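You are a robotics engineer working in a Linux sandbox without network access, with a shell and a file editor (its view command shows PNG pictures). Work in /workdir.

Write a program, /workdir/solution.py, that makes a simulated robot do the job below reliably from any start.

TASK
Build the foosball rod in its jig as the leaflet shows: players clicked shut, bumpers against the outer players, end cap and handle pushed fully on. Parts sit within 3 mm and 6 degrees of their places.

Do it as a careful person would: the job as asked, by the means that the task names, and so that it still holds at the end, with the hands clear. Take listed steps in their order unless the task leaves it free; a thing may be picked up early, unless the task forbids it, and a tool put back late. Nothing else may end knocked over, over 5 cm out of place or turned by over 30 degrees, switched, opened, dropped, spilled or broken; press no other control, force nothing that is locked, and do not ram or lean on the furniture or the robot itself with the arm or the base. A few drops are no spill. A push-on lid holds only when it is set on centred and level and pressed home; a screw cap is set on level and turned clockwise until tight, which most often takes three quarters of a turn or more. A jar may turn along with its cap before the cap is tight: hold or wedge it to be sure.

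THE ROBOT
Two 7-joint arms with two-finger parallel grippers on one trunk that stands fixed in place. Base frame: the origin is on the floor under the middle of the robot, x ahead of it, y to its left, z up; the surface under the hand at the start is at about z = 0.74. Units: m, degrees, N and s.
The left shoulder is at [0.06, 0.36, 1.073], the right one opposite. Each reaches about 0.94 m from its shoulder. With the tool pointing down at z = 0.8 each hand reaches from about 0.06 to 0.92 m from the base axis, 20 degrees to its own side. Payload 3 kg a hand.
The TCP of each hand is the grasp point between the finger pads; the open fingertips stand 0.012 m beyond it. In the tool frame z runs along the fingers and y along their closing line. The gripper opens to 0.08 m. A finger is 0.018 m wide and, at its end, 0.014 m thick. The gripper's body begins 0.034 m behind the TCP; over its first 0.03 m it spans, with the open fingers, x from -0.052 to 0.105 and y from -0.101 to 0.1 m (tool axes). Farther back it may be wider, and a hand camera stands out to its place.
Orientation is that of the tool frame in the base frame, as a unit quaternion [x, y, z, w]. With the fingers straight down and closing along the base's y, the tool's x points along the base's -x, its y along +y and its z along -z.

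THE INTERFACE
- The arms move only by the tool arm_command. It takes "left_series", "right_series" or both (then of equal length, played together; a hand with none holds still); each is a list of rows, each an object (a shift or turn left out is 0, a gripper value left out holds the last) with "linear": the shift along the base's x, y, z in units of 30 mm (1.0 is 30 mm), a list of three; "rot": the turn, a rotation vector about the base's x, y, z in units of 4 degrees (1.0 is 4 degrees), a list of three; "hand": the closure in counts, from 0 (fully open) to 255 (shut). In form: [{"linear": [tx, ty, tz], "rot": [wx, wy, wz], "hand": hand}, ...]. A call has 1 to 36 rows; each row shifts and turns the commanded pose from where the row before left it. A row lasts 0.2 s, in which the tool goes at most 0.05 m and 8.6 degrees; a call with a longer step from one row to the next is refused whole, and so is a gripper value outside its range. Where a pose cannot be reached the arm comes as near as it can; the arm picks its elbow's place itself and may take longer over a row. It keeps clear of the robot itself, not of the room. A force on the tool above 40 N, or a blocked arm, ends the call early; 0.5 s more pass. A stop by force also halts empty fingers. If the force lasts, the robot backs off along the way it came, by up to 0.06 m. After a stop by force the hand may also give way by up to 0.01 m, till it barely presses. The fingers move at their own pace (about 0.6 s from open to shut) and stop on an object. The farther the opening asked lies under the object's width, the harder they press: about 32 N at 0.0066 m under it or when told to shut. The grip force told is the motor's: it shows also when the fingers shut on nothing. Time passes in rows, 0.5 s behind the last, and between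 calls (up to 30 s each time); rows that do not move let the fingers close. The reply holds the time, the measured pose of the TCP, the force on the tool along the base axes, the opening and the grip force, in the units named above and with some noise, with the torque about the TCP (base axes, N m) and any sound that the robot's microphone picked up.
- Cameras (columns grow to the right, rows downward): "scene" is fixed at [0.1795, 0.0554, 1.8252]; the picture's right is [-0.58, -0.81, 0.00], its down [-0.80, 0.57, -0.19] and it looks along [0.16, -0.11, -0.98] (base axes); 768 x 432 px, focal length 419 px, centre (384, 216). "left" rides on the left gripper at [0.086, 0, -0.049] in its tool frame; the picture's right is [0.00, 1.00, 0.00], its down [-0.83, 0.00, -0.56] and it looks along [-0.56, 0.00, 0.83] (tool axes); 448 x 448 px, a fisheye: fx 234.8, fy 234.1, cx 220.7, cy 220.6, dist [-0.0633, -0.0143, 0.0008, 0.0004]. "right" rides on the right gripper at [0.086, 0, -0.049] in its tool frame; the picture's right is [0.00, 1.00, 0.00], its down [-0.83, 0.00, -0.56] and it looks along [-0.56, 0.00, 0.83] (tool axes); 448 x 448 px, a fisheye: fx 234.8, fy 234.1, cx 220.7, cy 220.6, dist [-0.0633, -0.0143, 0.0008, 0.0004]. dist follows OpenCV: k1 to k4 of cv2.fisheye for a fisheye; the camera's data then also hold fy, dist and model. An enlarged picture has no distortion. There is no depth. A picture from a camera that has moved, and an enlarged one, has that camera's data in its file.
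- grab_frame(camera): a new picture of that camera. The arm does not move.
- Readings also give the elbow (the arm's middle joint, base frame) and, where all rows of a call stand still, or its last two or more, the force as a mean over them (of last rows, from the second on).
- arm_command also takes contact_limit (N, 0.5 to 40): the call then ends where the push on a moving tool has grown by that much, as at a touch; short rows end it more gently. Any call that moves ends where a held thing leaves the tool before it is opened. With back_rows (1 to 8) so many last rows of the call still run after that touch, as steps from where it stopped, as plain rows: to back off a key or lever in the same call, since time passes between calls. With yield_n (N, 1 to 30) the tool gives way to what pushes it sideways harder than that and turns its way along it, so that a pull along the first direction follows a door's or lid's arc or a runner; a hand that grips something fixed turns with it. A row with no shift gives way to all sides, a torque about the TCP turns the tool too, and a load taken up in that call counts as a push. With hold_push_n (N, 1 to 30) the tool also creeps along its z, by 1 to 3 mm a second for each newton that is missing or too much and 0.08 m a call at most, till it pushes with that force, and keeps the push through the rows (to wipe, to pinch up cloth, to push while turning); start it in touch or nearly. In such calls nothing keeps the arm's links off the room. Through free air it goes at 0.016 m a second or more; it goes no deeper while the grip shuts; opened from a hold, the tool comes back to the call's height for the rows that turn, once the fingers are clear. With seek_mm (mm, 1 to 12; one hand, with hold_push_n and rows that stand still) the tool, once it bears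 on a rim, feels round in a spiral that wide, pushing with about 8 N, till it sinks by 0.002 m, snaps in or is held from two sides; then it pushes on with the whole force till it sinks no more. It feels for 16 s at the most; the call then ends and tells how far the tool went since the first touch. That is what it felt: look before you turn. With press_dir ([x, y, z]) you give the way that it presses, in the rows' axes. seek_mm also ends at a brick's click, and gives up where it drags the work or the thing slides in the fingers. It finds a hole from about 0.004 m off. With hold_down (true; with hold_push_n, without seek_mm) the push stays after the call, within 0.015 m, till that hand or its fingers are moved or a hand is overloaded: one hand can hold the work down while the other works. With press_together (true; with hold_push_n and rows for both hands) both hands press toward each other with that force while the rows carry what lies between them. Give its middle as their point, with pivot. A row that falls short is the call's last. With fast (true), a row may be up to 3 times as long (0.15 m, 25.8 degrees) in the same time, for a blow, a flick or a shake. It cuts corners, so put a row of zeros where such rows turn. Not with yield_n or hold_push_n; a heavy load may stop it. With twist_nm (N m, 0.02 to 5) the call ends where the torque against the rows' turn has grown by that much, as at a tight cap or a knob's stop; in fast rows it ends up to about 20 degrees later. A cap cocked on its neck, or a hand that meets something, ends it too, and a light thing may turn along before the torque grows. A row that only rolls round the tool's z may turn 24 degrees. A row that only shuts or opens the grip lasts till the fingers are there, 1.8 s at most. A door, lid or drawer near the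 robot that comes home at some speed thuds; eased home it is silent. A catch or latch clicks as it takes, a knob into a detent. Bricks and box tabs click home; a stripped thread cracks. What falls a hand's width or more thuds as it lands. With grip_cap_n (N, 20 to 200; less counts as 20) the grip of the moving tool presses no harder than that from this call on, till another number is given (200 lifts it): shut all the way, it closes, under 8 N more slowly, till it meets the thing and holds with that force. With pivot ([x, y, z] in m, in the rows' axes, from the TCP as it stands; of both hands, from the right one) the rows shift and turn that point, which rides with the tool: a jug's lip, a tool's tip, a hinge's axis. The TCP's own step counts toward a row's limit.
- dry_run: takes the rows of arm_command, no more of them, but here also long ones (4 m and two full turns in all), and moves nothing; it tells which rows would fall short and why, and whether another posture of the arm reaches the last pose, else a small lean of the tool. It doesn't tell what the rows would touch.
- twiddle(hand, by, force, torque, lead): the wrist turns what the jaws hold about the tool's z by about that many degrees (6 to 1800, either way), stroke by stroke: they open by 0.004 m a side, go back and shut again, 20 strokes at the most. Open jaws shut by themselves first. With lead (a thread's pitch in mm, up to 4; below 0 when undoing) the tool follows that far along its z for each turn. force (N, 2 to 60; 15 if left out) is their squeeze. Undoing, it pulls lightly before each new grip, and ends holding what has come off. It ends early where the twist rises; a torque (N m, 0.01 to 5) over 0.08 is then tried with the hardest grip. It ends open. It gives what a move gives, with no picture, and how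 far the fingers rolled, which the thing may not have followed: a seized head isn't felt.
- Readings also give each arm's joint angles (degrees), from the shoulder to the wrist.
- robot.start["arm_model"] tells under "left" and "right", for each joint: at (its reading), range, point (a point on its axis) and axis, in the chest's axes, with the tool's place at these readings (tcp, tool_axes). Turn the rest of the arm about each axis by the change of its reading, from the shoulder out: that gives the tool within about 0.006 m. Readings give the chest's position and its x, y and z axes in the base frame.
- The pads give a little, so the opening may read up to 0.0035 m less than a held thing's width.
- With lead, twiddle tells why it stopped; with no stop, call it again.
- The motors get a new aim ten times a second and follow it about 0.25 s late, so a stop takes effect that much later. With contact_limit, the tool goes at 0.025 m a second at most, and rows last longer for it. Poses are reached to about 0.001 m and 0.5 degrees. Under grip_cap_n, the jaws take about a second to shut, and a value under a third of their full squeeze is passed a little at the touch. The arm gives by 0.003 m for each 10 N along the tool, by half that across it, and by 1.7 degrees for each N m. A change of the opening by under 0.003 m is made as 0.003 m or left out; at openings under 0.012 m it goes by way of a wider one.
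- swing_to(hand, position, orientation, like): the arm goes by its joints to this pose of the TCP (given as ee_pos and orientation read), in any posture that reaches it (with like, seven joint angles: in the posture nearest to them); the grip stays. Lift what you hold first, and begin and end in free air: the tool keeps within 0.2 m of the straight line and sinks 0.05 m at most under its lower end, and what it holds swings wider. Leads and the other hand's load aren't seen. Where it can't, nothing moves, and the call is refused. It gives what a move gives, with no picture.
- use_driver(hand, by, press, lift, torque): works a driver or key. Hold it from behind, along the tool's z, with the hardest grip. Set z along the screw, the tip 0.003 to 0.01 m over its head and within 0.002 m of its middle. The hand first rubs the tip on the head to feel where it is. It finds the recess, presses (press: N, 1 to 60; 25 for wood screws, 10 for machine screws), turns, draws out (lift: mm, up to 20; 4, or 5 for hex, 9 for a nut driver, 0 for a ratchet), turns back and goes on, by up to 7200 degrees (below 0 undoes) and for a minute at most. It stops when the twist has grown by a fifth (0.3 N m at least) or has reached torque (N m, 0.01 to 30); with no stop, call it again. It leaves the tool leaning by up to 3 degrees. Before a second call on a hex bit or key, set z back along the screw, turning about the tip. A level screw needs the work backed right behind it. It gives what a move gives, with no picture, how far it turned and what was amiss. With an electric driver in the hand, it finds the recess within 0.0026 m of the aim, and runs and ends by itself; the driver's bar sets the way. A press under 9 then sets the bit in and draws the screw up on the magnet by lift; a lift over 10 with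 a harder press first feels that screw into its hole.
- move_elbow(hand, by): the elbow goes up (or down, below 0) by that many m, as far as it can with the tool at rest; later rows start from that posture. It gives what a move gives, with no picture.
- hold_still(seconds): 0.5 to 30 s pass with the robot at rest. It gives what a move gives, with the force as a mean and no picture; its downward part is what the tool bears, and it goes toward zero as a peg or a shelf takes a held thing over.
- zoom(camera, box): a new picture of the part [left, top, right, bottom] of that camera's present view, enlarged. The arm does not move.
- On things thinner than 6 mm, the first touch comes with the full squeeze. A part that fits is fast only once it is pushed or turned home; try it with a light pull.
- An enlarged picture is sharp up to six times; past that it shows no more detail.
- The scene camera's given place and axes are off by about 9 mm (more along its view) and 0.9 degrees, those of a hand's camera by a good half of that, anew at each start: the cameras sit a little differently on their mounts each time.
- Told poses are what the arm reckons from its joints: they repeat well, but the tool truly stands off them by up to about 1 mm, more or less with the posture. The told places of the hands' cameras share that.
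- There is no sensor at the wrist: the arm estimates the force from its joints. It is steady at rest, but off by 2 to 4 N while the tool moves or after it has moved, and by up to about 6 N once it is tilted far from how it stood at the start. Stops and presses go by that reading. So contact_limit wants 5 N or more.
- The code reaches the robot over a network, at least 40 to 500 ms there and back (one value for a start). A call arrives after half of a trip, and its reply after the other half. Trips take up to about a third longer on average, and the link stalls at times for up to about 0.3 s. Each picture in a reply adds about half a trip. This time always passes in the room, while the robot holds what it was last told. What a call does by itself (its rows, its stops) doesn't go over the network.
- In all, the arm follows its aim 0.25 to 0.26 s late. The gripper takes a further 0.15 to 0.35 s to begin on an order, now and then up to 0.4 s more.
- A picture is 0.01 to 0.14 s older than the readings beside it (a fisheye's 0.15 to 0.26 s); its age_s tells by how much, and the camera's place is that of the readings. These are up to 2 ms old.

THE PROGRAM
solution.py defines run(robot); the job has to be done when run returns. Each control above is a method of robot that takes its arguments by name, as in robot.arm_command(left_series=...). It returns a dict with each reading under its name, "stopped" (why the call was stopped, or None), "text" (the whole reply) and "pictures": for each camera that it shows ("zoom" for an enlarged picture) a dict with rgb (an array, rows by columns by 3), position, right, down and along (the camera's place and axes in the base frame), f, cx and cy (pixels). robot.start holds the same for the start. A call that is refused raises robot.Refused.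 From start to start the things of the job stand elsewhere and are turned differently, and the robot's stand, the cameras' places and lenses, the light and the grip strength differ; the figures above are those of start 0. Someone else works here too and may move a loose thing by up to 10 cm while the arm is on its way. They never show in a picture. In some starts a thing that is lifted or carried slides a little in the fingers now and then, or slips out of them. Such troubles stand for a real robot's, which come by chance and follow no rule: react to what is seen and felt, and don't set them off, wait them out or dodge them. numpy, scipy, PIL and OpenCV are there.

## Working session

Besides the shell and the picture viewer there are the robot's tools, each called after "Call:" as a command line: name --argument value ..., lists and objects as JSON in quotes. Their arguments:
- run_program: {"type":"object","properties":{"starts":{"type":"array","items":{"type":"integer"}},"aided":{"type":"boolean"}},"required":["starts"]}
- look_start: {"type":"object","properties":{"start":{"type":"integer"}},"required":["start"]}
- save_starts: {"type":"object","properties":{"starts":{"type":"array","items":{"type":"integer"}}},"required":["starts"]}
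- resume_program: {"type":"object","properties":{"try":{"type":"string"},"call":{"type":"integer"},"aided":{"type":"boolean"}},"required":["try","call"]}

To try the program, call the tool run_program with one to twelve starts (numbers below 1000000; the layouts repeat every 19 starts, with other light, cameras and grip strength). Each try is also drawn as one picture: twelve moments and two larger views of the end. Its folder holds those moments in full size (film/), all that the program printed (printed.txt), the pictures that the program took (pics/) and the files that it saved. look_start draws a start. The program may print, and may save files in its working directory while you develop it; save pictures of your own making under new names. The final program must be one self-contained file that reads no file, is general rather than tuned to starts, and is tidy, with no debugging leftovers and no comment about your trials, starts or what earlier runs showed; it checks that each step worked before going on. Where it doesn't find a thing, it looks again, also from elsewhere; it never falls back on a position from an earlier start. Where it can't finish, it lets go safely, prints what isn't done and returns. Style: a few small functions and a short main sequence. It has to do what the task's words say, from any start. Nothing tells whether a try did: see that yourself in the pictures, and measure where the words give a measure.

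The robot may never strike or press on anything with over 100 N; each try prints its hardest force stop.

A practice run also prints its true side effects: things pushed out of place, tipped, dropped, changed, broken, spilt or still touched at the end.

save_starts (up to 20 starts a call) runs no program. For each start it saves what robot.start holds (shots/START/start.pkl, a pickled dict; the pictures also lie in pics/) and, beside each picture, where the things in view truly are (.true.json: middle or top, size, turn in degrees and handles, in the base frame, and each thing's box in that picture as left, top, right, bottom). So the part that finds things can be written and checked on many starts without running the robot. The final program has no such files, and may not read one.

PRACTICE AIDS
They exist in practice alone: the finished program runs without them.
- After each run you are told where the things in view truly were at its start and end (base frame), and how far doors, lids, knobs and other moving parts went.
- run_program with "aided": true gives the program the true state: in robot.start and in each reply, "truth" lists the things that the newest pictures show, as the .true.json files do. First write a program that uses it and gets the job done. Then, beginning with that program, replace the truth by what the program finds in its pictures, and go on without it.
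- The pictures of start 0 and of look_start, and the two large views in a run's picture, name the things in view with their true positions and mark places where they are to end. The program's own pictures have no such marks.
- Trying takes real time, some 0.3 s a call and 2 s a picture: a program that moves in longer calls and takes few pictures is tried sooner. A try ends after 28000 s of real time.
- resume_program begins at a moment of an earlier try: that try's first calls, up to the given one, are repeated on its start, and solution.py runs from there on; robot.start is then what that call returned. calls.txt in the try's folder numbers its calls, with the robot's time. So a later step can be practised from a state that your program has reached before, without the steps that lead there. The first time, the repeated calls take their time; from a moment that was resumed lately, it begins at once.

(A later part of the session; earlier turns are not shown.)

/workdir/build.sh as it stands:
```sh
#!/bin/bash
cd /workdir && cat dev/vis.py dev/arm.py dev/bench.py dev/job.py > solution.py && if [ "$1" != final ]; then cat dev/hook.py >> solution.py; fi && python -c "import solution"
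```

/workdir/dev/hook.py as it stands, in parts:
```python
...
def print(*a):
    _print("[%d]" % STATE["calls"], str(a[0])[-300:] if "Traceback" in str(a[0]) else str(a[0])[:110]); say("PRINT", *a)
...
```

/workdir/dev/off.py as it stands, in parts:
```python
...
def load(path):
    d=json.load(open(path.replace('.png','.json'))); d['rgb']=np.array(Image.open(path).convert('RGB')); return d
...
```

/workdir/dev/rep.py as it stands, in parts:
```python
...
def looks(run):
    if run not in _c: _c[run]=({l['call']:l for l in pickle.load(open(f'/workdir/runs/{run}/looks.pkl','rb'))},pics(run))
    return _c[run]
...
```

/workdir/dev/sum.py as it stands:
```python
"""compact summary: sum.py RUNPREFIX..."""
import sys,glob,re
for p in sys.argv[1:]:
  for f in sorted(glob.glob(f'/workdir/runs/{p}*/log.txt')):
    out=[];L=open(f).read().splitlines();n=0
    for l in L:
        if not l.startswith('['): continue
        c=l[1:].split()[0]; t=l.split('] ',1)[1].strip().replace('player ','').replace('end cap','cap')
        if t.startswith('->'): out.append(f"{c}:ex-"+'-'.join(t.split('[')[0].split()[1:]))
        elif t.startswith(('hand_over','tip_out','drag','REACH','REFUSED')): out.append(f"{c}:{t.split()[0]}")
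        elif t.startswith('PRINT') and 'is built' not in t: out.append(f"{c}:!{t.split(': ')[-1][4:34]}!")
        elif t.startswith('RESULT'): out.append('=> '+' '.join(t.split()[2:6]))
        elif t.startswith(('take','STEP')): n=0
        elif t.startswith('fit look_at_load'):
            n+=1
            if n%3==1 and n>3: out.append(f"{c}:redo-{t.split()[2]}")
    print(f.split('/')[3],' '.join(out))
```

Call:
run_program --starts '[1006,123,124,125,126,127,128,129,130,131,132,133]' --aided true

```text
start 1006: the program ran to its end; ended at 1010 s after 547 calls; force stops 0; side effects: none; picture: runs/088_start1006/film.png
truly, at the start (base frame, m): player back middle [0.442, 0.089, 0.748], turned 52.0 degrees; player back middle [0.59, 0.313, 0.748], turned -47.0 degrees; player back middle [0.783, 0.215, 0.748], turned 153.0 degrees; steel rod middle [0.747, -0.087, 0.768], turned -5.0 degrees; rubber bumper middle [0.564, 0.09, 0.757], turned 65.0 degrees; rubber bumper middle [0.589, -0.394, 0.757], turned 12.0 degrees; end cap middle [0.601, 0.168, 0.756], turned -115.0 degrees; striped player front middle [0.496, -0.323, 0.745], turned 174.0 degrees; striped player front middle [0.494, -0.54, 0.745], turned 139.0 degrees; striped player front middle [0.486, -0.169, 0.745], turned -11.0 degrees; rod handle middle [0.611, -0.494, 0.76], turned 103.0 degrees; short parts rest middle [0.583, 0.13, 0.744], turned -115.0 degrees; long parts rest middle [0.605, -0.463, 0.744], turned -78.0 degrees; rod rest middle [0.747, -0.087, 0.754], turned -95.0 degrees
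truly, at the end (base frame, m): player back middle [0.598, -0.28, 0.778], turned -90.0 degrees; player back middle [0.598, -0.15, 0.778], turned -90.0 degrees; player back middle [0.598, -0.021, 0.778], turned -90.0 degrees; steel rod middle [0.61, -0.149, 0.781], turned 0.0 degrees; rubber bumper middle [0.611, 0.005, 0.78], turned 0.0 degrees; rubber bumper middle [0.61, -0.306, 0.78], turned 0.0 degrees; end cap middle [0.611, 0.187, 0.78], turned 180.0 degrees; striped player front middle [0.598, -0.15, 0.787], turned -89.0 degrees; striped player front middle [0.598, -0.28, 0.787], turned -90.0 degrees; striped player front middle [0.598, -0.021, 0.787], turned -89.0 degrees; rod handle middle [0.609, -0.487, 0.781], turned 1.0 degrees; long parts rest middle [0.604, -0.463, 0.744], turned -78.0 degrees; short parts rest middle [0.585, 0.13, 0.744], turned -116.0 degrees
[546] The foosball rod is built.

start 123: the program ran to its end; ended at 900 s after 525 calls; force stops 0; side effects: none; picture: runs/088_start123/film.png
truly, at the start (base frame, m): player back middle [0.363, 0.112, 0.748], turned -150.0 degrees; player back middle [0.432, 0.319, 0.748], turned 62.0 degrees; player back middle [0.29, 0.11, 0.748], turned 2.0 degrees; steel rod middle [0.568, -0.051, 0.768], turned -1.0 degrees; rubber bumper middle [0.451, 0.107, 0.757], turned 83.0 degrees; rubber bumper middle [0.584, -0.452, 0.757], turned -27.0 degrees; end cap middle [0.463, 0.193, 0.756], turned -97.0 degrees; striped player front middle [0.348, -0.386, 0.745], turned 147.0 degrees; striped player front middle [0.324, -0.189, 0.745], turned 23.0 degrees; striped player front middle [0.448, -0.588, 0.745], turned 1.0 degrees; rod handle middle [0.538, -0.544, 0.76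], turned 64.0 degrees; long parts rest middle [0.553, -0.515, 0.744], turned -117.0 degrees; short parts rest middle [0.457, 0.152, 0.744], turned -97.0 degrees; leaflet middle [0.793, -0.252, 0.873], turned -103.0 degrees; rod rest middle [0.569, -0.051, 0.754], turned -91.0 degrees; lid middle [0.92, 0.39, 0.893], turned -80.0 degrees
truly, at the end (base frame, m): player back middle [0.448, -0.15, 0.778], turned -90.0 degrees; player back middle [0.448, -0.021, 0.778], turned -90.0 degrees; player back middle [0.448, -0.28, 0.778], turned -90.0 degrees; steel rod middle [0.46, -0.15, 0.781], turned 0.0 degrees; rubber bumper middle [0.461, 0.005, 0.78], turned 180.0 degrees; rubber bumper middle [0.46, -0.306, 0.78], turned 0.0 degrees; end cap middle [0.462, 0.186, 0.78], turned 180.0 degrees; striped player front middle [0.448, -0.15, 0.787], turned -90.0 degrees; striped player front middle [0.448, -0.02, 0.787], turned -91.0 degrees; striped player front middle [0.448, -0.279, 0.787], turned -91.0 degrees; rod handle middle [0.459, -0.487, 0.781], turned 179.0 degrees; long parts rest middle [0.553, -0.515, 0.744], turned -117.0 degrees; lid middle [0.92, 0.39, 0.893], turned -80.0 degrees; penetrating oil can middle [0.92, 0.39, 0.821], turned -80.0 degrees; pencil middle [0.9, -0.63, 0.744], turned -62.0 degrees; short parts rest middle [0.456, 0.152, 0.744], turned -98.0 degrees
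[48] player back: the player back is no longer under the hand
[524] The foosball rod is built.

start 124: the program ran to its end; ended at 894 s after 513 calls; force stops 0; side effects: none; picture: runs/088_start124/film.png
truly, at the start (base frame, m): player back middle [0.314, 0.089, 0.748], turned -51.0 degrees; player back middle [0.582, 0.336, 0.748], turned 123.0 degrees; player back middle [0.595, 0.161, 0.748], turned -18.0 degrees; steel rod middle [0.623, -0.18, 0.768], turned 4.0 degrees; rubber bumper middle [0.463, 0.176, 0.757], turned 83.0 degrees; rubber bumper middle [0.486, -0.327, 0.757], turned 5.0 degrees; end cap middle [0.473, 0.262, 0.756], turned -97.0 degrees; striped player front middle [0.328, -0.242, 0.745], turned -164.0 degrees; striped player front middle [0.331, -0.404, 0.745], turned 96.0 degrees; striped player front middle [0.365, -0.54, 0.745], turned -49.0 degrees; rod handle middle [0.496, -0.429, 0.76], turned 97.0 degrees; leaflet middle [0.793, -0.03, 0.873], turned -89.0 degrees; long parts rest middle [0.493, -0.397, 0.744], turned -85.0 degrees; short parts rest middle [0.468, 0.22, 0.744], turned -97.0 degrees; rod rest middle [0.623, -0.18, 0.754], turned -86.0 degrees; lid middle [0.92, 0.44, 0.893], turned -80.0 degrees
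truly, at the end (base frame, m): player back middle [0.448, -0.23, 0.778], turned -90.0 degrees; player back middle [0.448, 0.029, 0.778], turned -90.0 degrees; player back middle [0.448, -0.1, 0.778], turned -90.0 degrees; steel rod middle [0.46, -0.099, 0.781], turned 0.0 degrees; rubber bumper middle [0.46, 0.055, 0.78], turned 0.0 degrees; rubber bumper middle [0.46, -0.256, 0.78], turned 0.0 degrees; end cap middle [0.46, 0.237, 0.78], turned 180.0 degrees; striped player front middle [0.448, 0.029, 0.787], turned -90.0 degrees; striped player front middle [0.448, -0.23, 0.787], turned -90.0 degrees; striped player front middle [0.448, -0.1, 0.787], turned -90.0 degrees; rod handle middle [0.46, -0.437, 0.781], turned 1.0 degrees; long parts rest middle [0.493, -0.397, 0.744], turned -85.0 degrees; penetrating oil can middle [0.92, 0.44, 0.821], turned -80.0 degrees; pencil middle [0.9, -0.58, 0.744], turned -62.0 degrees; short parts rest middle [0.469, 0.22, 0.744], turned -97.0 degrees
[512] The foosball rod is built.

start 125: the program ran to its end; ended at 727 s after 512 calls; force stops 0; side effects: none; picture: runs/088_start125/film.png
truly, at the start (base frame, m): player back middle [0.386, -0.246, 0.748], turned 40.0 degrees; player back middle [0.381, -0.074, 0.748], turned 4.0 degrees; player back middle [0.649, 0.119, 0.748], turned 134.0 degrees; steel rod middle [0.66, -0.206, 0.768], turned 4.0 degrees; rubber bumper middle [0.504, 0.119, 0.757], turned 109.0 degrees; rubber bumper middle [0.553, -0.434, 0.757], turned -6.0 degrees; end cap middle [0.475, 0.201, 0.756], turned -71.0 degrees; striped player front middle [0.44, -0.47, 0.745], turned -131.0 degrees; striped player front middle [0.399, -0.652, 0.745], turned -107.0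 degrees; striped player front middle [0.77, -0.448, 0.745], turned -93.0 degrees; rod handle middle [0.542, -0.536, 0.76], turned 85.0 degrees; long parts rest middle [0.546, -0.504, 0.744], turned -96.0 degrees; leaflet middle [0.859, -0.093, 0.873], turned -101.0 degrees; rod rest middle [0.661, -0.206, 0.754], turned -86.0 degrees; short parts rest middle [0.489, 0.161, 0.744], turned -71.0 degrees
truly, at the end (base frame, m): player back middle [0.498, -0.329, 0.778], turned -90.0 degrees; player back middle [0.498, -0.2, 0.778], turned -90.0 degrees; player back middle [0.498, -0.071, 0.778], turned -90.0 degrees; steel rod middle [0.51, -0.199, 0.781], turned 0.0 degrees; rubber bumper middle [0.511, -0.044, 0.78], turned -180.0 degrees; rubber bumper middle [0.509, -0.356, 0.78], turned 0.0 degrees; end cap middle [0.511, 0.136, 0.78], turned 180.0 degrees; striped player front middle [0.498, -0.071, 0.787], turned -90.0 degrees; striped player front middle [0.498, -0.329, 0.787], turned -91.0 degrees; striped player front middle [0.498, -0.199, 0.787], turned -90.0 degrees; rod handle middle [0.509, -0.537, 0.781], turned 180.0 degrees; long parts rest middle [0.546, -0.503, 0.744], turned -97.0 degrees; short parts rest middle [0.489, 0.161, 0.744], turned -71.0 degrees; lid middle [0.97, 0.34, 0.893], turned -80.0 degrees; penetrating oil can middle [0.97, 0.34, 0.821], turned -80.0 degrees; pencil middle [0.95, -0.68, 0.744], turned -62.0 degrees
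[511] The foosball rod is built.

start 126: the program ran to its end; ended at 901 s after 508 calls; force stops 0; side effects: none; picture: runs/088_start126/film.png
truly, at the start (base frame, m): player back middle [0.352, 0.152, 0.748], turned 31.0 degrees; player back middle [0.44, 0.152, 0.748], turned 164.0 degrees; player back middle [0.477, 0.3, 0.748], turned -34.0 degrees; steel rod middle [0.587, -0.181, 0.768], turned -2.0 degrees; rubber bumper middle [0.507, 0.085, 0.757], turned 93.0 degrees; rubber bumper middle [0.477, -0.446, 0.757], turned -4.0 degrees; end cap middle [0.502, 0.172, 0.756], turned -87.0 degrees; striped player front middle [0.683, -0.455, 0.745], turned -38.0 degrees; striped player front middle [0.34, -0.367, 0.745], turned 64.0 degrees; striped player front middle [0.349, -0.523, 0.745], turned -157.0 degrees; rod handle middle [0.471, -0.548, 0.76], turned 87.0 degrees; rod rest middle [0.587, -0.181, 0.754], turned -92.0 degrees; short parts rest middle [0.505, 0.13, 0.744], turned -87.0 degrees; leaflet middle [0.801, -0.151, 0.873], turned -110.0 degrees; long parts rest middle [0.473, -0.516, 0.744], turned -94.0 degrees; lid middle [0.92, 0.39, 0.893], turned -80.0 degrees
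truly, at the end (base frame, m): player back middle [0.448, -0.15, 0.778], turned -90.0 degrees; player back middle [0.447, -0.28, 0.778], turned -90.0 degrees; player back middle [0.448, -0.021, 0.778], turned -90.0 degrees; steel rod middle [0.46, -0.149, 0.781], turned 0.0 degrees; rubber bumper middle [0.461, 0.005, 0.78], turned 0.0 degrees; rubber bumper middle [0.459, -0.306, 0.78], turned 0.0 degrees; end cap middle [0.461, 0.186, 0.78], turned 0.0 degrees; striped player front middle [0.448, -0.15, 0.787], turned -89.0 degrees; striped player front middle [0.448, -0.021, 0.787], turned -90.0 degrees; striped player front middle [0.447, -0.28, 0.787], turned -90.0 degrees; rod handle middle [0.459, -0.487, 0.781], turned 0.0 degrees; long parts rest middle [0.474, -0.516, 0.744], turned -94.0 degrees; lid middle [0.92, 0.39, 0.893], turned -80.0 degrees; penetrating oil can middle [0.92, 0.39, 0.821], turned -80.0 degrees; pencil middle [0.9, -0.63, 0.744], turned -62.0 degrees; short parts rest middle [0.506, 0.13, 0.744], turned -86.0 degrees
[507] The foosball rod is built.

start 127: the program ran to its end; ended at 813 s after 543 calls; force stops 0; side effects: none; picture: runs/088_start127/film.png
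truly, at the start (base frame, m): player back middle [0.512, 0.432, 0.748], turned -146.0 degrees; player back middle [0.479, 0.108, 0.748], turned 12.0 degrees; player back middle [0.495, 0.271, 0.748], turned -145.0 degrees; steel rod middle [0.766, -0.041, 0.768], turned -6.0 degrees; rubber bumper middle [0.622, 0.242, 0.757], turned 91.0 degrees; rubber bumper middle [0.529, -0.338, 0.757], turned 23.0 degrees; end cap middle [0.62, 0.329, 0.756], turned -89.0 degrees; striped player front middle [0.466, -0.358, 0.745], turned 5.0 degrees; striped player front middle [0.494, -0.127, 0.745], turned -175.0 degrees; striped player front middle [0.678, -0.399, 0.745], turned -157.0 degrees; rod handle middle [0.571, -0.431, 0.76], turned 115.0 degrees; short parts rest middle [0.621, 0.287, 0.744], turned -89.0 degrees; rod rest middle [0.767, -0.041, 0.754], turned -96.0 degrees; long parts rest middle [0.558, -0.401, 0.744], turned -67.0 degrees
truly, at the end (base frame, m): player back middle [0.599, 0.079, 0.778], turned -90.0 degrees; player back middle [0.598, -0.18, 0.778], turned -90.0 degrees; player back middle [0.598, -0.05, 0.778], turned -90.0 degrees; steel rod middle [0.61, -0.049, 0.781], turned 0.0 degrees; rubber bumper middle [0.611, 0.105, 0.78], turned 180.0 degrees; rubber bumper middle [0.609, -0.206, 0.78], turned 0.0 degrees; end cap middle [0.611, 0.287, 0.78], turned 0.0 degrees; striped player front middle [0.598, -0.05, 0.787], turned -90.0 degrees; striped player front middle [0.599, 0.079, 0.787], turned -90.0 degrees; striped player front middle [0.598, -0.18, 0.787], turned -90.0 degrees; rod handle middle [0.609, -0.387, 0.781], turned 180.0 degrees; long parts rest middle [0.559, -0.401, 0.744], turned -67.0 degrees; short parts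 rest middle [0.621, 0.287, 0.744], turned -89.0 degrees
[101] player back: the part has left the fingers
[278] player front: the part has left the fingers
[299] player front: the player front is no longer under the hand
[542] The foosball rod is built.

start 128: the program ran to its end; ended at 834 s after 563 calls; force stops 0; side effects: none; picture: runs/088_start128/film.png
truly, at the start (base frame, m): player back middle [0.558, 0.305, 0.748], turned 13.0 degrees; player back middle [0.739, 0.17, 0.748], turned 101.0 degrees; player back middle [0.41, -0.1, 0.748], turned 32.0 degrees; steel rod middle [0.728, -0.1, 0.768], turned 2.0 degrees; rubber bumper middle [0.514, 0.105, 0.757], turned 72.0 degrees; rubber bumper middle [0.609, -0.412, 0.757], turned -3.0 degrees; end cap middle [0.54, 0.188, 0.756], turned -108.0 degrees; striped player front middle [0.451, -0.434, 0.745], turned 71.0 degrees; striped player front middle [0.726, -0.439, 0.745], turned -24.0 degrees; striped player front middle [0.466, -0.598, 0.745], turned 137.0 degrees; rod handle middle [0.604, -0.514, 0.76], turned 88.0 degrees; short parts rest middle [0.528, 0.148, 0.744], turned -108.0 degrees; long parts rest middle [0.606, -0.482, 0.744], turned -93.0 degrees
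truly, at the end (base frame, m): player back middle [0.548, -0.15, 0.778], turned -90.0 degrees; player back middle [0.548, -0.021, 0.778], turned -90.0 degrees; player back middle [0.548, -0.28, 0.778], turned -90.0 degrees; steel rod middle [0.56, -0.149, 0.781], turned 0.0 degrees; rubber bumper middle [0.56, 0.005, 0.78], turned 0.0 degrees; rubber bumper middle [0.56, -0.306, 0.78], turned 0.0 degrees; end cap middle [0.561, 0.187, 0.78], turned -180.0 degrees; striped player front middle [0.548, -0.021, 0.787], turned -90.0 degrees; striped player front middle [0.548, -0.15, 0.787], turned -89.0 degrees; striped player front middle [0.548, -0.28, 0.787], turned -89.0 degrees; rod handle middle [0.559, -0.486, 0.781], turned 180.0 degrees; long parts rest middle [0.606, -0.482, 0.744], turned -93.0 degrees; short parts rest middle [0.53, 0.147, 0.744], turned -108.0 degrees
[336] bumpers: the bumper is no longer under the hand
[562] The foosball rod is built.

start 129: the program ran to its end; ended at 921 s after 544 calls; force stops 0; side effects: none; picture: runs/088_start129/film.png
truly, at the start (base frame, m): player back middle [0.318, -0.138, 0.748], turned 153.0 degrees; player back middle [0.342, 0.073, 0.748], turned 45.0 degrees; player back middle [0.603, 0.208, 0.748], turned -50.0 degrees; steel rod middle [0.577, -0.085, 0.768], turned 1.0 degrees; rubber bumper middle [0.435, 0.096, 0.757], turned 87.0 degrees; rubber bumper middle [0.483, -0.435, 0.757], turned 3.0 degrees; end cap middle [0.44, 0.183, 0.756], turned -93.0 degrees; striped player front middle [0.317, -0.262, 0.745], turned -144.0 degrees; striped player front middle [0.452, -0.682, 0.745], turned -35.0 degrees; striped player front middle [0.603, -0.52, 0.745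], turned 85.0 degrees; rod handle middle [0.49, -0.537, 0.76], turned 95.0 degrees; long parts rest middle [0.488, -0.505, 0.744], turned -87.0 degrees; short parts rest middle [0.438, 0.141, 0.744], turned -93.0 degrees; rod rest middle [0.578, -0.085, 0.754], turned -89.0 degrees; leaflet middle [0.782, -0.129, 0.873], turned -76.0 degrees; lid middle [0.92, 0.34, 0.893], turned -80.0 degrees
truly, at the end (base frame, m): player back middle [0.448, -0.2, 0.778], turned -90.0 degrees; player back middle [0.448, -0.329, 0.778], turned -90.0 degrees; player back middle [0.448, -0.071, 0.778], turned -90.0 degrees; steel rod middle [0.46, -0.2, 0.781], turned 0.0 degrees; rubber bumper middle [0.459, -0.044, 0.78], turned 0.0 degrees; rubber bumper middle [0.46, -0.356, 0.78], turned -167.0 degrees; end cap middle [0.459, 0.136, 0.78], turned 180.0 degrees; striped player front middle [0.448, -0.07, 0.787], turned -90.0 degrees; striped player front middle [0.448, -0.33, 0.787], turned -89.0 degrees; striped player front middle [0.448, -0.2, 0.787], turned -90.0 degrees; rod handle middle [0.461, -0.537, 0.781], turned -180.0 degrees; long parts rest middle [0.488, -0.505, 0.744], turned -87.0 degrees; penetrating oil can middle [0.92, 0.34, 0.821], turned -80.0 degrees; pencil middle [0.9, -0.68, 0.744], turned -62.0 degrees; short parts rest middle [0.439, 0.141, 0.744], turned -94.0 degrees
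[128] player back: the player back does not sit in its place
[543] The foosball rod is built.

start 130: the program ran to its end; ended at 862 s after 580 calls; force stops 0; side effects: none; picture: runs/088_start130/film.png
truly, at the start (base frame, m): player back middle [0.423, 0.072, 0.748], turned 109.0 degrees; player back middle [0.717, 0.162, 0.748], turned 115.0 degrees; player back middle [0.488, 0.321, 0.748], turned -77.0 degrees; steel rod middle [0.703, -0.185, 0.768], turned -2.0 degrees; rubber bumper middle [0.539, 0.088, 0.757], turned 101.0 degrees; rubber bumper middle [0.597, -0.414, 0.757], turned -1.0 degrees; end cap middle [0.523, 0.173, 0.756], turned -79.0 degrees; striped player front middle [0.412, -0.224, 0.745], turned 50.0 degrees; striped player front middle [0.479, -0.407, 0.745], turned -84.0 degrees; striped player front middle [0.462, -0.561, 0.745], turned -1.0 degrees; rod handle middle [0.596, -0.517, 0.76], turned 90.0 degrees; short parts rest middle [0.531, 0.132, 0.744], turned -79.0 degrees; long parts rest middle [0.596, -0.484, 0.744], turned -91.0 degrees; rod rest middle [0.704, -0.185, 0.754], turned -92.0 degrees
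truly, at the end (base frame, m): player back middle [0.548, -0.28, 0.778], turned -90.0 degrees; player back middle [0.548, -0.021, 0.778], turned -90.0 degrees; player back middle [0.548, -0.15, 0.778], turned -90.0 degrees; steel rod middle [0.56, -0.15, 0.781], turned 0.0 degrees; rubber bumper middle [0.56, 0.005, 0.78], turned 0.0 degrees; rubber bumper middle [0.56, -0.306, 0.78], turned 0.0 degrees; end cap middle [0.56, 0.186, 0.78], turned 180.0 degrees; striped player front middle [0.548, -0.021, 0.787], turned -90.0 degrees; striped player front middle [0.548, -0.15, 0.787], turned -91.0 degrees; striped player front middle [0.548, -0.279, 0.787], turned -91.0 degrees; rod handle middle [0.56, -0.487, 0.781], turned 180.0 degrees; long parts rest middle [0.596, -0.484, 0.744], turned -91.0 degrees; short parts rest middle [0.531, 0.132, 0.744], turned -79.0 degrees
[249] player front: the part has left the fingers
[270] player front: the player front is no longer under the hand
[579] The foosball rod is built.

start 131: the program ran to its end; ended at 1112 s after 602 calls; force stops 0; side effects: none; picture: runs/088_start131/film.png
truly, at the start (base frame, m): player back middle [0.436, -0.016, 0.748], turned 45.0 degrees; player back middle [0.442, 0.297, 0.748], turned 60.0 degrees; player back middle [0.506, 0.119, 0.748], turned -116.0 degrees; steel rod middle [0.68, -0.188, 0.768], turned 0.0 degrees; rubber bumper middle [0.624, 0.132, 0.757], turned 96.0 degrees; rubber bumper middle [0.605, -0.409, 0.757], turned 5.0 degrees; end cap middle [0.615, 0.218, 0.756], turned -84.0 degrees; striped player front middle [0.427, -0.294, 0.745], turned 81.0 degrees; striped player front middle [0.45, -0.396, 0.745], turned -47.0 degrees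; striped player front middle [0.516, -0.538, 0.745], turned -29.0 degrees; rod handle middle [0.615, -0.511, 0.76], turned 97.0 degrees; short parts rest middle [0.62, 0.177, 0.744], turned -84.0 degrees; rod rest middle [0.681, -0.188, 0.754], turned -90.0 degrees; long parts rest middle [0.612, -0.479, 0.744], turned -85.0 degrees; leaflet middle [0.917, -0.22, 0.873], turned -96.0 degrees
truly, at the end (base frame, m): player back middle [0.548, -0.279, 0.778], turned -90.0 degrees; player back middle [0.548, -0.021, 0.778], turned -90.0 degrees; player back middle [0.548, -0.15, 0.778], turned -90.0 degrees; steel rod middle [0.56, -0.149, 0.781], turned 0.0 degrees; rubber bumper middle [0.56, 0.006, 0.78], turned 179.0 degrees; rubber bumper middle [0.56, -0.306, 0.78], turned 0.0 degrees; end cap middle [0.56, 0.186, 0.78], turned 0.0 degrees; striped player front middle [0.548, -0.02, 0.787], turned -91.0 degrees; striped player front middle [0.548, -0.15, 0.787], turned -89.0 degrees; striped player front middle [0.548, -0.28, 0.787], turned -90.0 degrees; rod handle middle [0.56, -0.487, 0.781], turned 0.0 degrees; long parts rest middle [0.611, -0.479, 0.744], turned -85.0 degrees; short parts rest middle [0.62, 0.177, 0.744], turned -84.0 degrees; lid middle [1.02, 0.39, 0.893], turned -80.0 degrees
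[69] player back: the player back does not lie as expected
[601] The foosball rod is built.

start 132: the program ran to its end; ended at 834 s after 517 calls; force stops 0; side effects: none; picture: runs/088_start132/film.png
truly, at the start (base frame, m): player back middle [0.442, 0.089, 0.748], turned 52.0 degrees; player back middle [0.59, 0.313, 0.748], turned -47.0 degrees; player back middle [0.783, 0.215, 0.748], turned 153.0 degrees; steel rod middle [0.747, -0.087, 0.768], turned -5.0 degrees; rubber bumper middle [0.564, 0.09, 0.757], turned 65.0 degrees; rubber bumper middle [0.589, -0.394, 0.757], turned 12.0 degrees; end cap middle [0.601, 0.168, 0.756], turned -115.0 degrees; striped player front middle [0.496, -0.323, 0.745], turned 174.0 degrees; striped player front middle [0.494, -0.54, 0.745], turned 139.0 degrees; striped player front middle [0.486, -0.169, 0.745], turned -11.0 degrees; rod handle middle [0.611, -0.494, 0.76], turned 103.0 degrees; short parts rest middle [0.583, 0.13, 0.744], turned -115.0 degrees; long parts rest middle [0.605, -0.463, 0.744], turned -78.0 degrees; rod rest middle [0.747, -0.087, 0.754], turned -95.0 degrees
truly, at the end (base frame, m): player back middle [0.598, -0.28, 0.778], turned -90.0 degrees; player back middle [0.598, -0.021, 0.778], turned -90.0 degrees; player back middle [0.598, -0.15, 0.778], turned -90.0 degrees; steel rod middle [0.61, -0.15, 0.781], turned 0.0 degrees; rubber bumper middle [0.611, 0.005, 0.78], turned 0.0 degrees; rubber bumper middle [0.61, -0.306, 0.78], turned 0.0 degrees; end cap middle [0.611, 0.186, 0.78], turned 0.0 degrees; striped player front middle [0.598, -0.15, 0.787], turned -89.0 degrees; striped player front middle [0.598, -0.28, 0.787], turned -90.0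 degrees; striped player front middle [0.598, -0.021, 0.787], turned -89.0 degrees; rod handle middle [0.61, -0.487, 0.781], turned 0.0 degrees; long parts rest middle [0.603, -0.463, 0.744], turned -78.0 degrees; short parts rest middle [0.584, 0.13, 0.744], turned -115.0 degrees
[516] The foosball rod is built.

start 133: the program ran to its end; ended at 860 s after 551 calls; force stops 0; side effects: none; picture: runs/088_start133/film.png
truly, at the start (base frame, m): player back middle [0.372, 0.227, 0.748], turned -76.0 degrees; player back middle [0.554, 0.283, 0.748], turned 89.0 degrees; player back middle [0.402, 0.117, 0.748], turned 98.0 degrees; steel rod middle [0.625, -0.127, 0.768], turned 3.0 degrees; rubber bumper middle [0.523, 0.117, 0.757], turned 95.0 degrees; rubber bumper middle [0.526, -0.379, 0.757], turned 9.0 degrees; end cap middle [0.516, 0.203, 0.756], turned -85.0 degrees; striped player front middle [0.438, -0.432, 0.745], turned -66.0 degrees; striped player front middle [0.384, -0.354, 0.745], turned -79.0 degrees; striped player front middle [0.447, -0.56, 0.745], turned -161.0 degrees; rod handle middle [0.543, -0.48, 0.76], turned 100.0 degrees; short parts rest middle [0.52, 0.161, 0.744], turned -85.0 degrees; leaflet middle [0.803, -0.09, 0.873], turned -97.0 degrees; long parts rest middle [0.538, -0.448, 0.744], turned -81.0 degrees; lid middle [0.97, 0.39, 0.893], turned -80.0 degrees; rod rest middle [0.625, -0.127, 0.754], turned -87.0 degrees
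truly, at the end (base frame, m): player back middle [0.498, -0.15, 0.778], turned -90.0 degrees; player back middle [0.498, -0.021, 0.778], turned -90.0 degrees; player back middle [0.497, -0.28, 0.778], turned -90.0 degrees; steel rod middle [0.51, -0.15, 0.781], turned 0.0 degrees; rubber bumper middle [0.511, 0.005, 0.78], turned 0.0 degrees; rubber bumper middle [0.509, -0.306, 0.78], turned 0.0 degrees; end cap middle [0.511, 0.186, 0.78], turned 180.0 degrees; striped player front middle [0.498, -0.15, 0.787], turned -90.0 degrees; striped player front middle [0.498, -0.021, 0.787], turned -90.0 degrees; striped player front middle [0.497, -0.28, 0.787], turned -89.0 degrees; rod handle middle [0.509, -0.487, 0.781], turned 0.0 degrees; long parts rest middle [0.54, -0.447, 0.744], turned -81.0 degrees; short parts rest middle [0.519, 0.161, 0.744], turned -85.0 degrees; lid middle [0.97, 0.39, 0.893], turned -80.0 degrees; penetrating oil can middle [0.97, 0.39, 0.821], turned -80.0 degrees; pencil middle [0.95, -0.63, 0.744], turned -62.0 degrees
[47] player back: the player back does not lie as expected
[550] The foosball rod is built.
```

```bash
cd /workdir; python dev/sum.py 088 | cut -c1-150 | head -30; cat > /tmp/t2.py <<'EOF'
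import pickle,sys,numpy as np
L=pickle.load(open('/workdir/runs/088_start129/looks.pkl','rb'))
for l in L[-6:]:
    for t in l['truth'] or []:
        if t['name']=='rubber bumper': print(l['call'],{k:(np.round(v,3).tolist() if k in('centre','size') else v) for k,v in t.items() if k not in('name','box')})
EOF
python /tmp/t2.py | cut -c1-220 | tail -8; grep -E "^\[1(1[5-9]|2[0-9]|[3-5][0-9]) " runs/088_start129/log.txt | cut -c1-170 | head -20
```

```text
088_start1006 129:redo-back 137:redo-back => worst 1.5 clicks 4
088_start123 48:!back is no longer under the ha! 67:ex-back => worst 2.1 clicks 4
088_start124 => worst 1.1 clicks 4
088_start125 132:redo-back => worst 1.1 clicks 4
088_start126 => worst 1.5 clicks 4
088_start127 101:!part has left the fingers! 117:ex-back 278:!part has left the fingers! 294:ex-front 299:!front is no longer under the h! 317:ex-fron
088_start128 336:!bumper is no longer under the ! 354:ex-bumper => worst 1.5 clicks 4
088_start129 128:!back does not sit in its place! => worst 1.1 clicks 4
088_start130 249:!part has left the fingers! 265:ex-front 270:!front is no longer under the h! 288:ex-front => worst 1.1 clicks 4
088_start131 69:!back does not lie as expected! 85:ex-back 210:ex-bumper-LOST 240:ex-back-LOST => worst 1.0 clicks 4
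088_start132 60:ex-back => worst 1.5 clicks 4
088_start133 47:!back does not lie as expected! 62:ex-back => worst 1.5 clicks 4
473 {'centre': [0.459, -0.044, 0.78], 'size': [0.024, 0.024, 0.022], 'yaw': 0.0, 'tilt': 90, 'foot_top_z': [0.766, 0.795]}
473 {'centre': [0.461, -0.356, 0.78], 'size': [0.024, 0.024, 0.022], 'yaw': -180.0, 'tilt': 90, 'foot_top_z': [0.768, 0.793]}
475 {'centre': [0.459, -0.044, 0.78], 'size': [0.024, 0.024, 0.022], 'yaw': 0.0, 'tilt': 90, 'foot_top_z': [0.766, 0.795]}
475 {'centre': [0.461, -0.356, 0.78], 'size': [0.024, 0.024, 0.022], 'yaw': -180.0, 'tilt': 90, 'foot_top_z': [0.768, 0.793]}
485 {'centre': [0.459, -0.044, 0.78], 'size': [0.024, 0.024, 0.022], 'yaw': 0.0, 'tilt': 90, 'foot_top_z': [0.766, 0.795]}
490 {'centre': [0.459, -0.044, 0.78], 'size': [0.024, 0.024, 0.022], 'yaw': 0.0, 'tilt': 90, 'foot_top_z': [0.766, 0.795]}
535 {'centre': [0.459, -0.044, 0.78], 'size': [0.024, 0.024, 0.022], 'yaw': 0.0, 'tilt': 90, 'foot_top_z': [0.766, 0.795]}
535 {'centre': [0.46, -0.356, 0.78], 'size': [0.024, 0.024, 0.022], 'yaw': -167.0, 'tilt': 90, 'foot_top_z': [0.768, 0.792]}
[115 202s]   feel 8 False l left [0.5 0.2 0.6] F [0.8 0.3 1.1]
[121 214s]   fit look_at_load player back d [-0.4  0.3 -1.  -0.1 -0.8 -0.1] share 0.66 err [ 0.6  0.1 -0.2] yaw -0.1 tilt 0
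[121 214s]   fit look_at_load player back d [ 5.5  0.3 -1.  -0.1 -0.7 -0.1] share 0.64 err [ 0.5  0.1 -0.1] yaw -0.1 tilt 0
[121 214s]   fit look_at_load player back d [-6.3  0.3 -1.1 -0.1 -0.8 -0.1] share 0.66 err [ 0.6  0.1 -0.3] yaw -0.1 tilt 0
[121 214s]   fit jig_in jig d [-0.   0.6 -0.  -0.1  0.   0. ] share 0.78 
[123 218s]   feel 7 True l left [ 0.2 -0.3  3. ] F [-0.1 -0.6  0.8]
[128 223s]   fit confirm player back d [-0.9  0.3  1.  -0.2  0.1 -0.3] share 0.74 err [-1.6  0.1  1. ] yaw -0.3 tilt 0
[128 223s]   fit jig_in jig d [ 1.1  0.6 -0.8 -0.2  0.   0. ] share 0.81 
[128 223s] PRINT player back: the player back does not sit in its place
[128 223s] recover 
[135 234s] take player back [  0.  130.1  30.   -0.1  -0.1   0. ] right grip [2.5 0. ] open 46 slide [0. 0. 0.]
[140 243s]   fit take player back d [-0.3 -0.2  0.   0.   0.   0. ] share 0.64 err [-0.9 -0.5 -0. ] yaw 0.0 tilt 0
[143 248s]   feel 8 False r left [ 0.1  0.3 -0.2] F [-1.2  0.7  0.6]
[149 254s]   fit look_at_load player back d [ 1.  -0.5  0.1  0.3 -1.6  0.2] share 0.59 err [ 1.1 -0.2  0. ] yaw 0.2 tilt 0
[149 254s]   fit look_at_load player back d [ 7.  -0.5  0.1  0.3 -1.5  0.2] share 0.59 err [ 1.1 -0.2  0.1] yaw 0.2 tilt 0
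[149 254s]   fit look_at_load player back d [-4.9 -0.5  0.1  0.3 -1.7  0.2] share 0.58 err [ 1.2 -0.2  0. ] yaw 0.2 tilt 0
[149 254s]   fit jig_in jig d [-0.2 -0.6 -0.1  0.1  0.   0. ] share 0.81 
[154 260s]   feel 7 True r left [ 0.6 -0.   4.2] F [1.3 1.5 0. ]
[159 265s]   fit confirm player back d [ 2.2 -0.1 -0.2  0.1 -1.2 -0.4] share 0.76 err [ 1.7 -0.3 -0.5] yaw 0.2 tilt 0
[159 265s]   fit jig_in jig d [0.9 0.2 0.2 0.1 0.  0. ] share 0.78 
```

View /workdir/runs/088_start129/film.png

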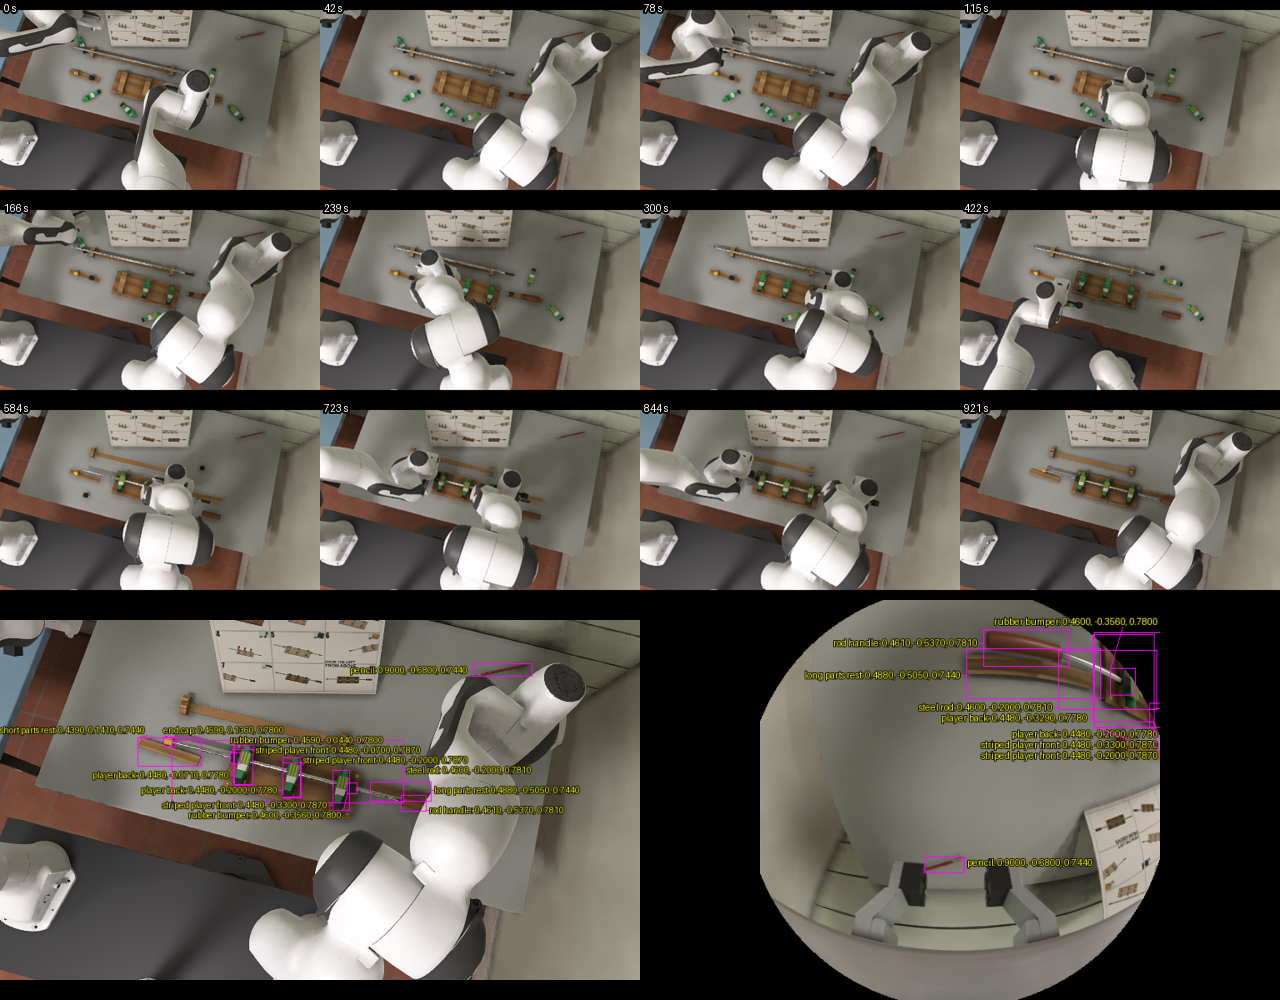

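```bash
cd /workdir && mkdir -p dev/old88 && cp dev/{vis,arm,bench,job}.py dev/old88/ && ./build.sh final && python -c "import solution" && wc -l solution.py && awk 'length>120' solution.py | wc -l && grep -n -E "truth|open\(|pickle|STATE" solution.py | head
```

```text
1640 solution.py
0
```

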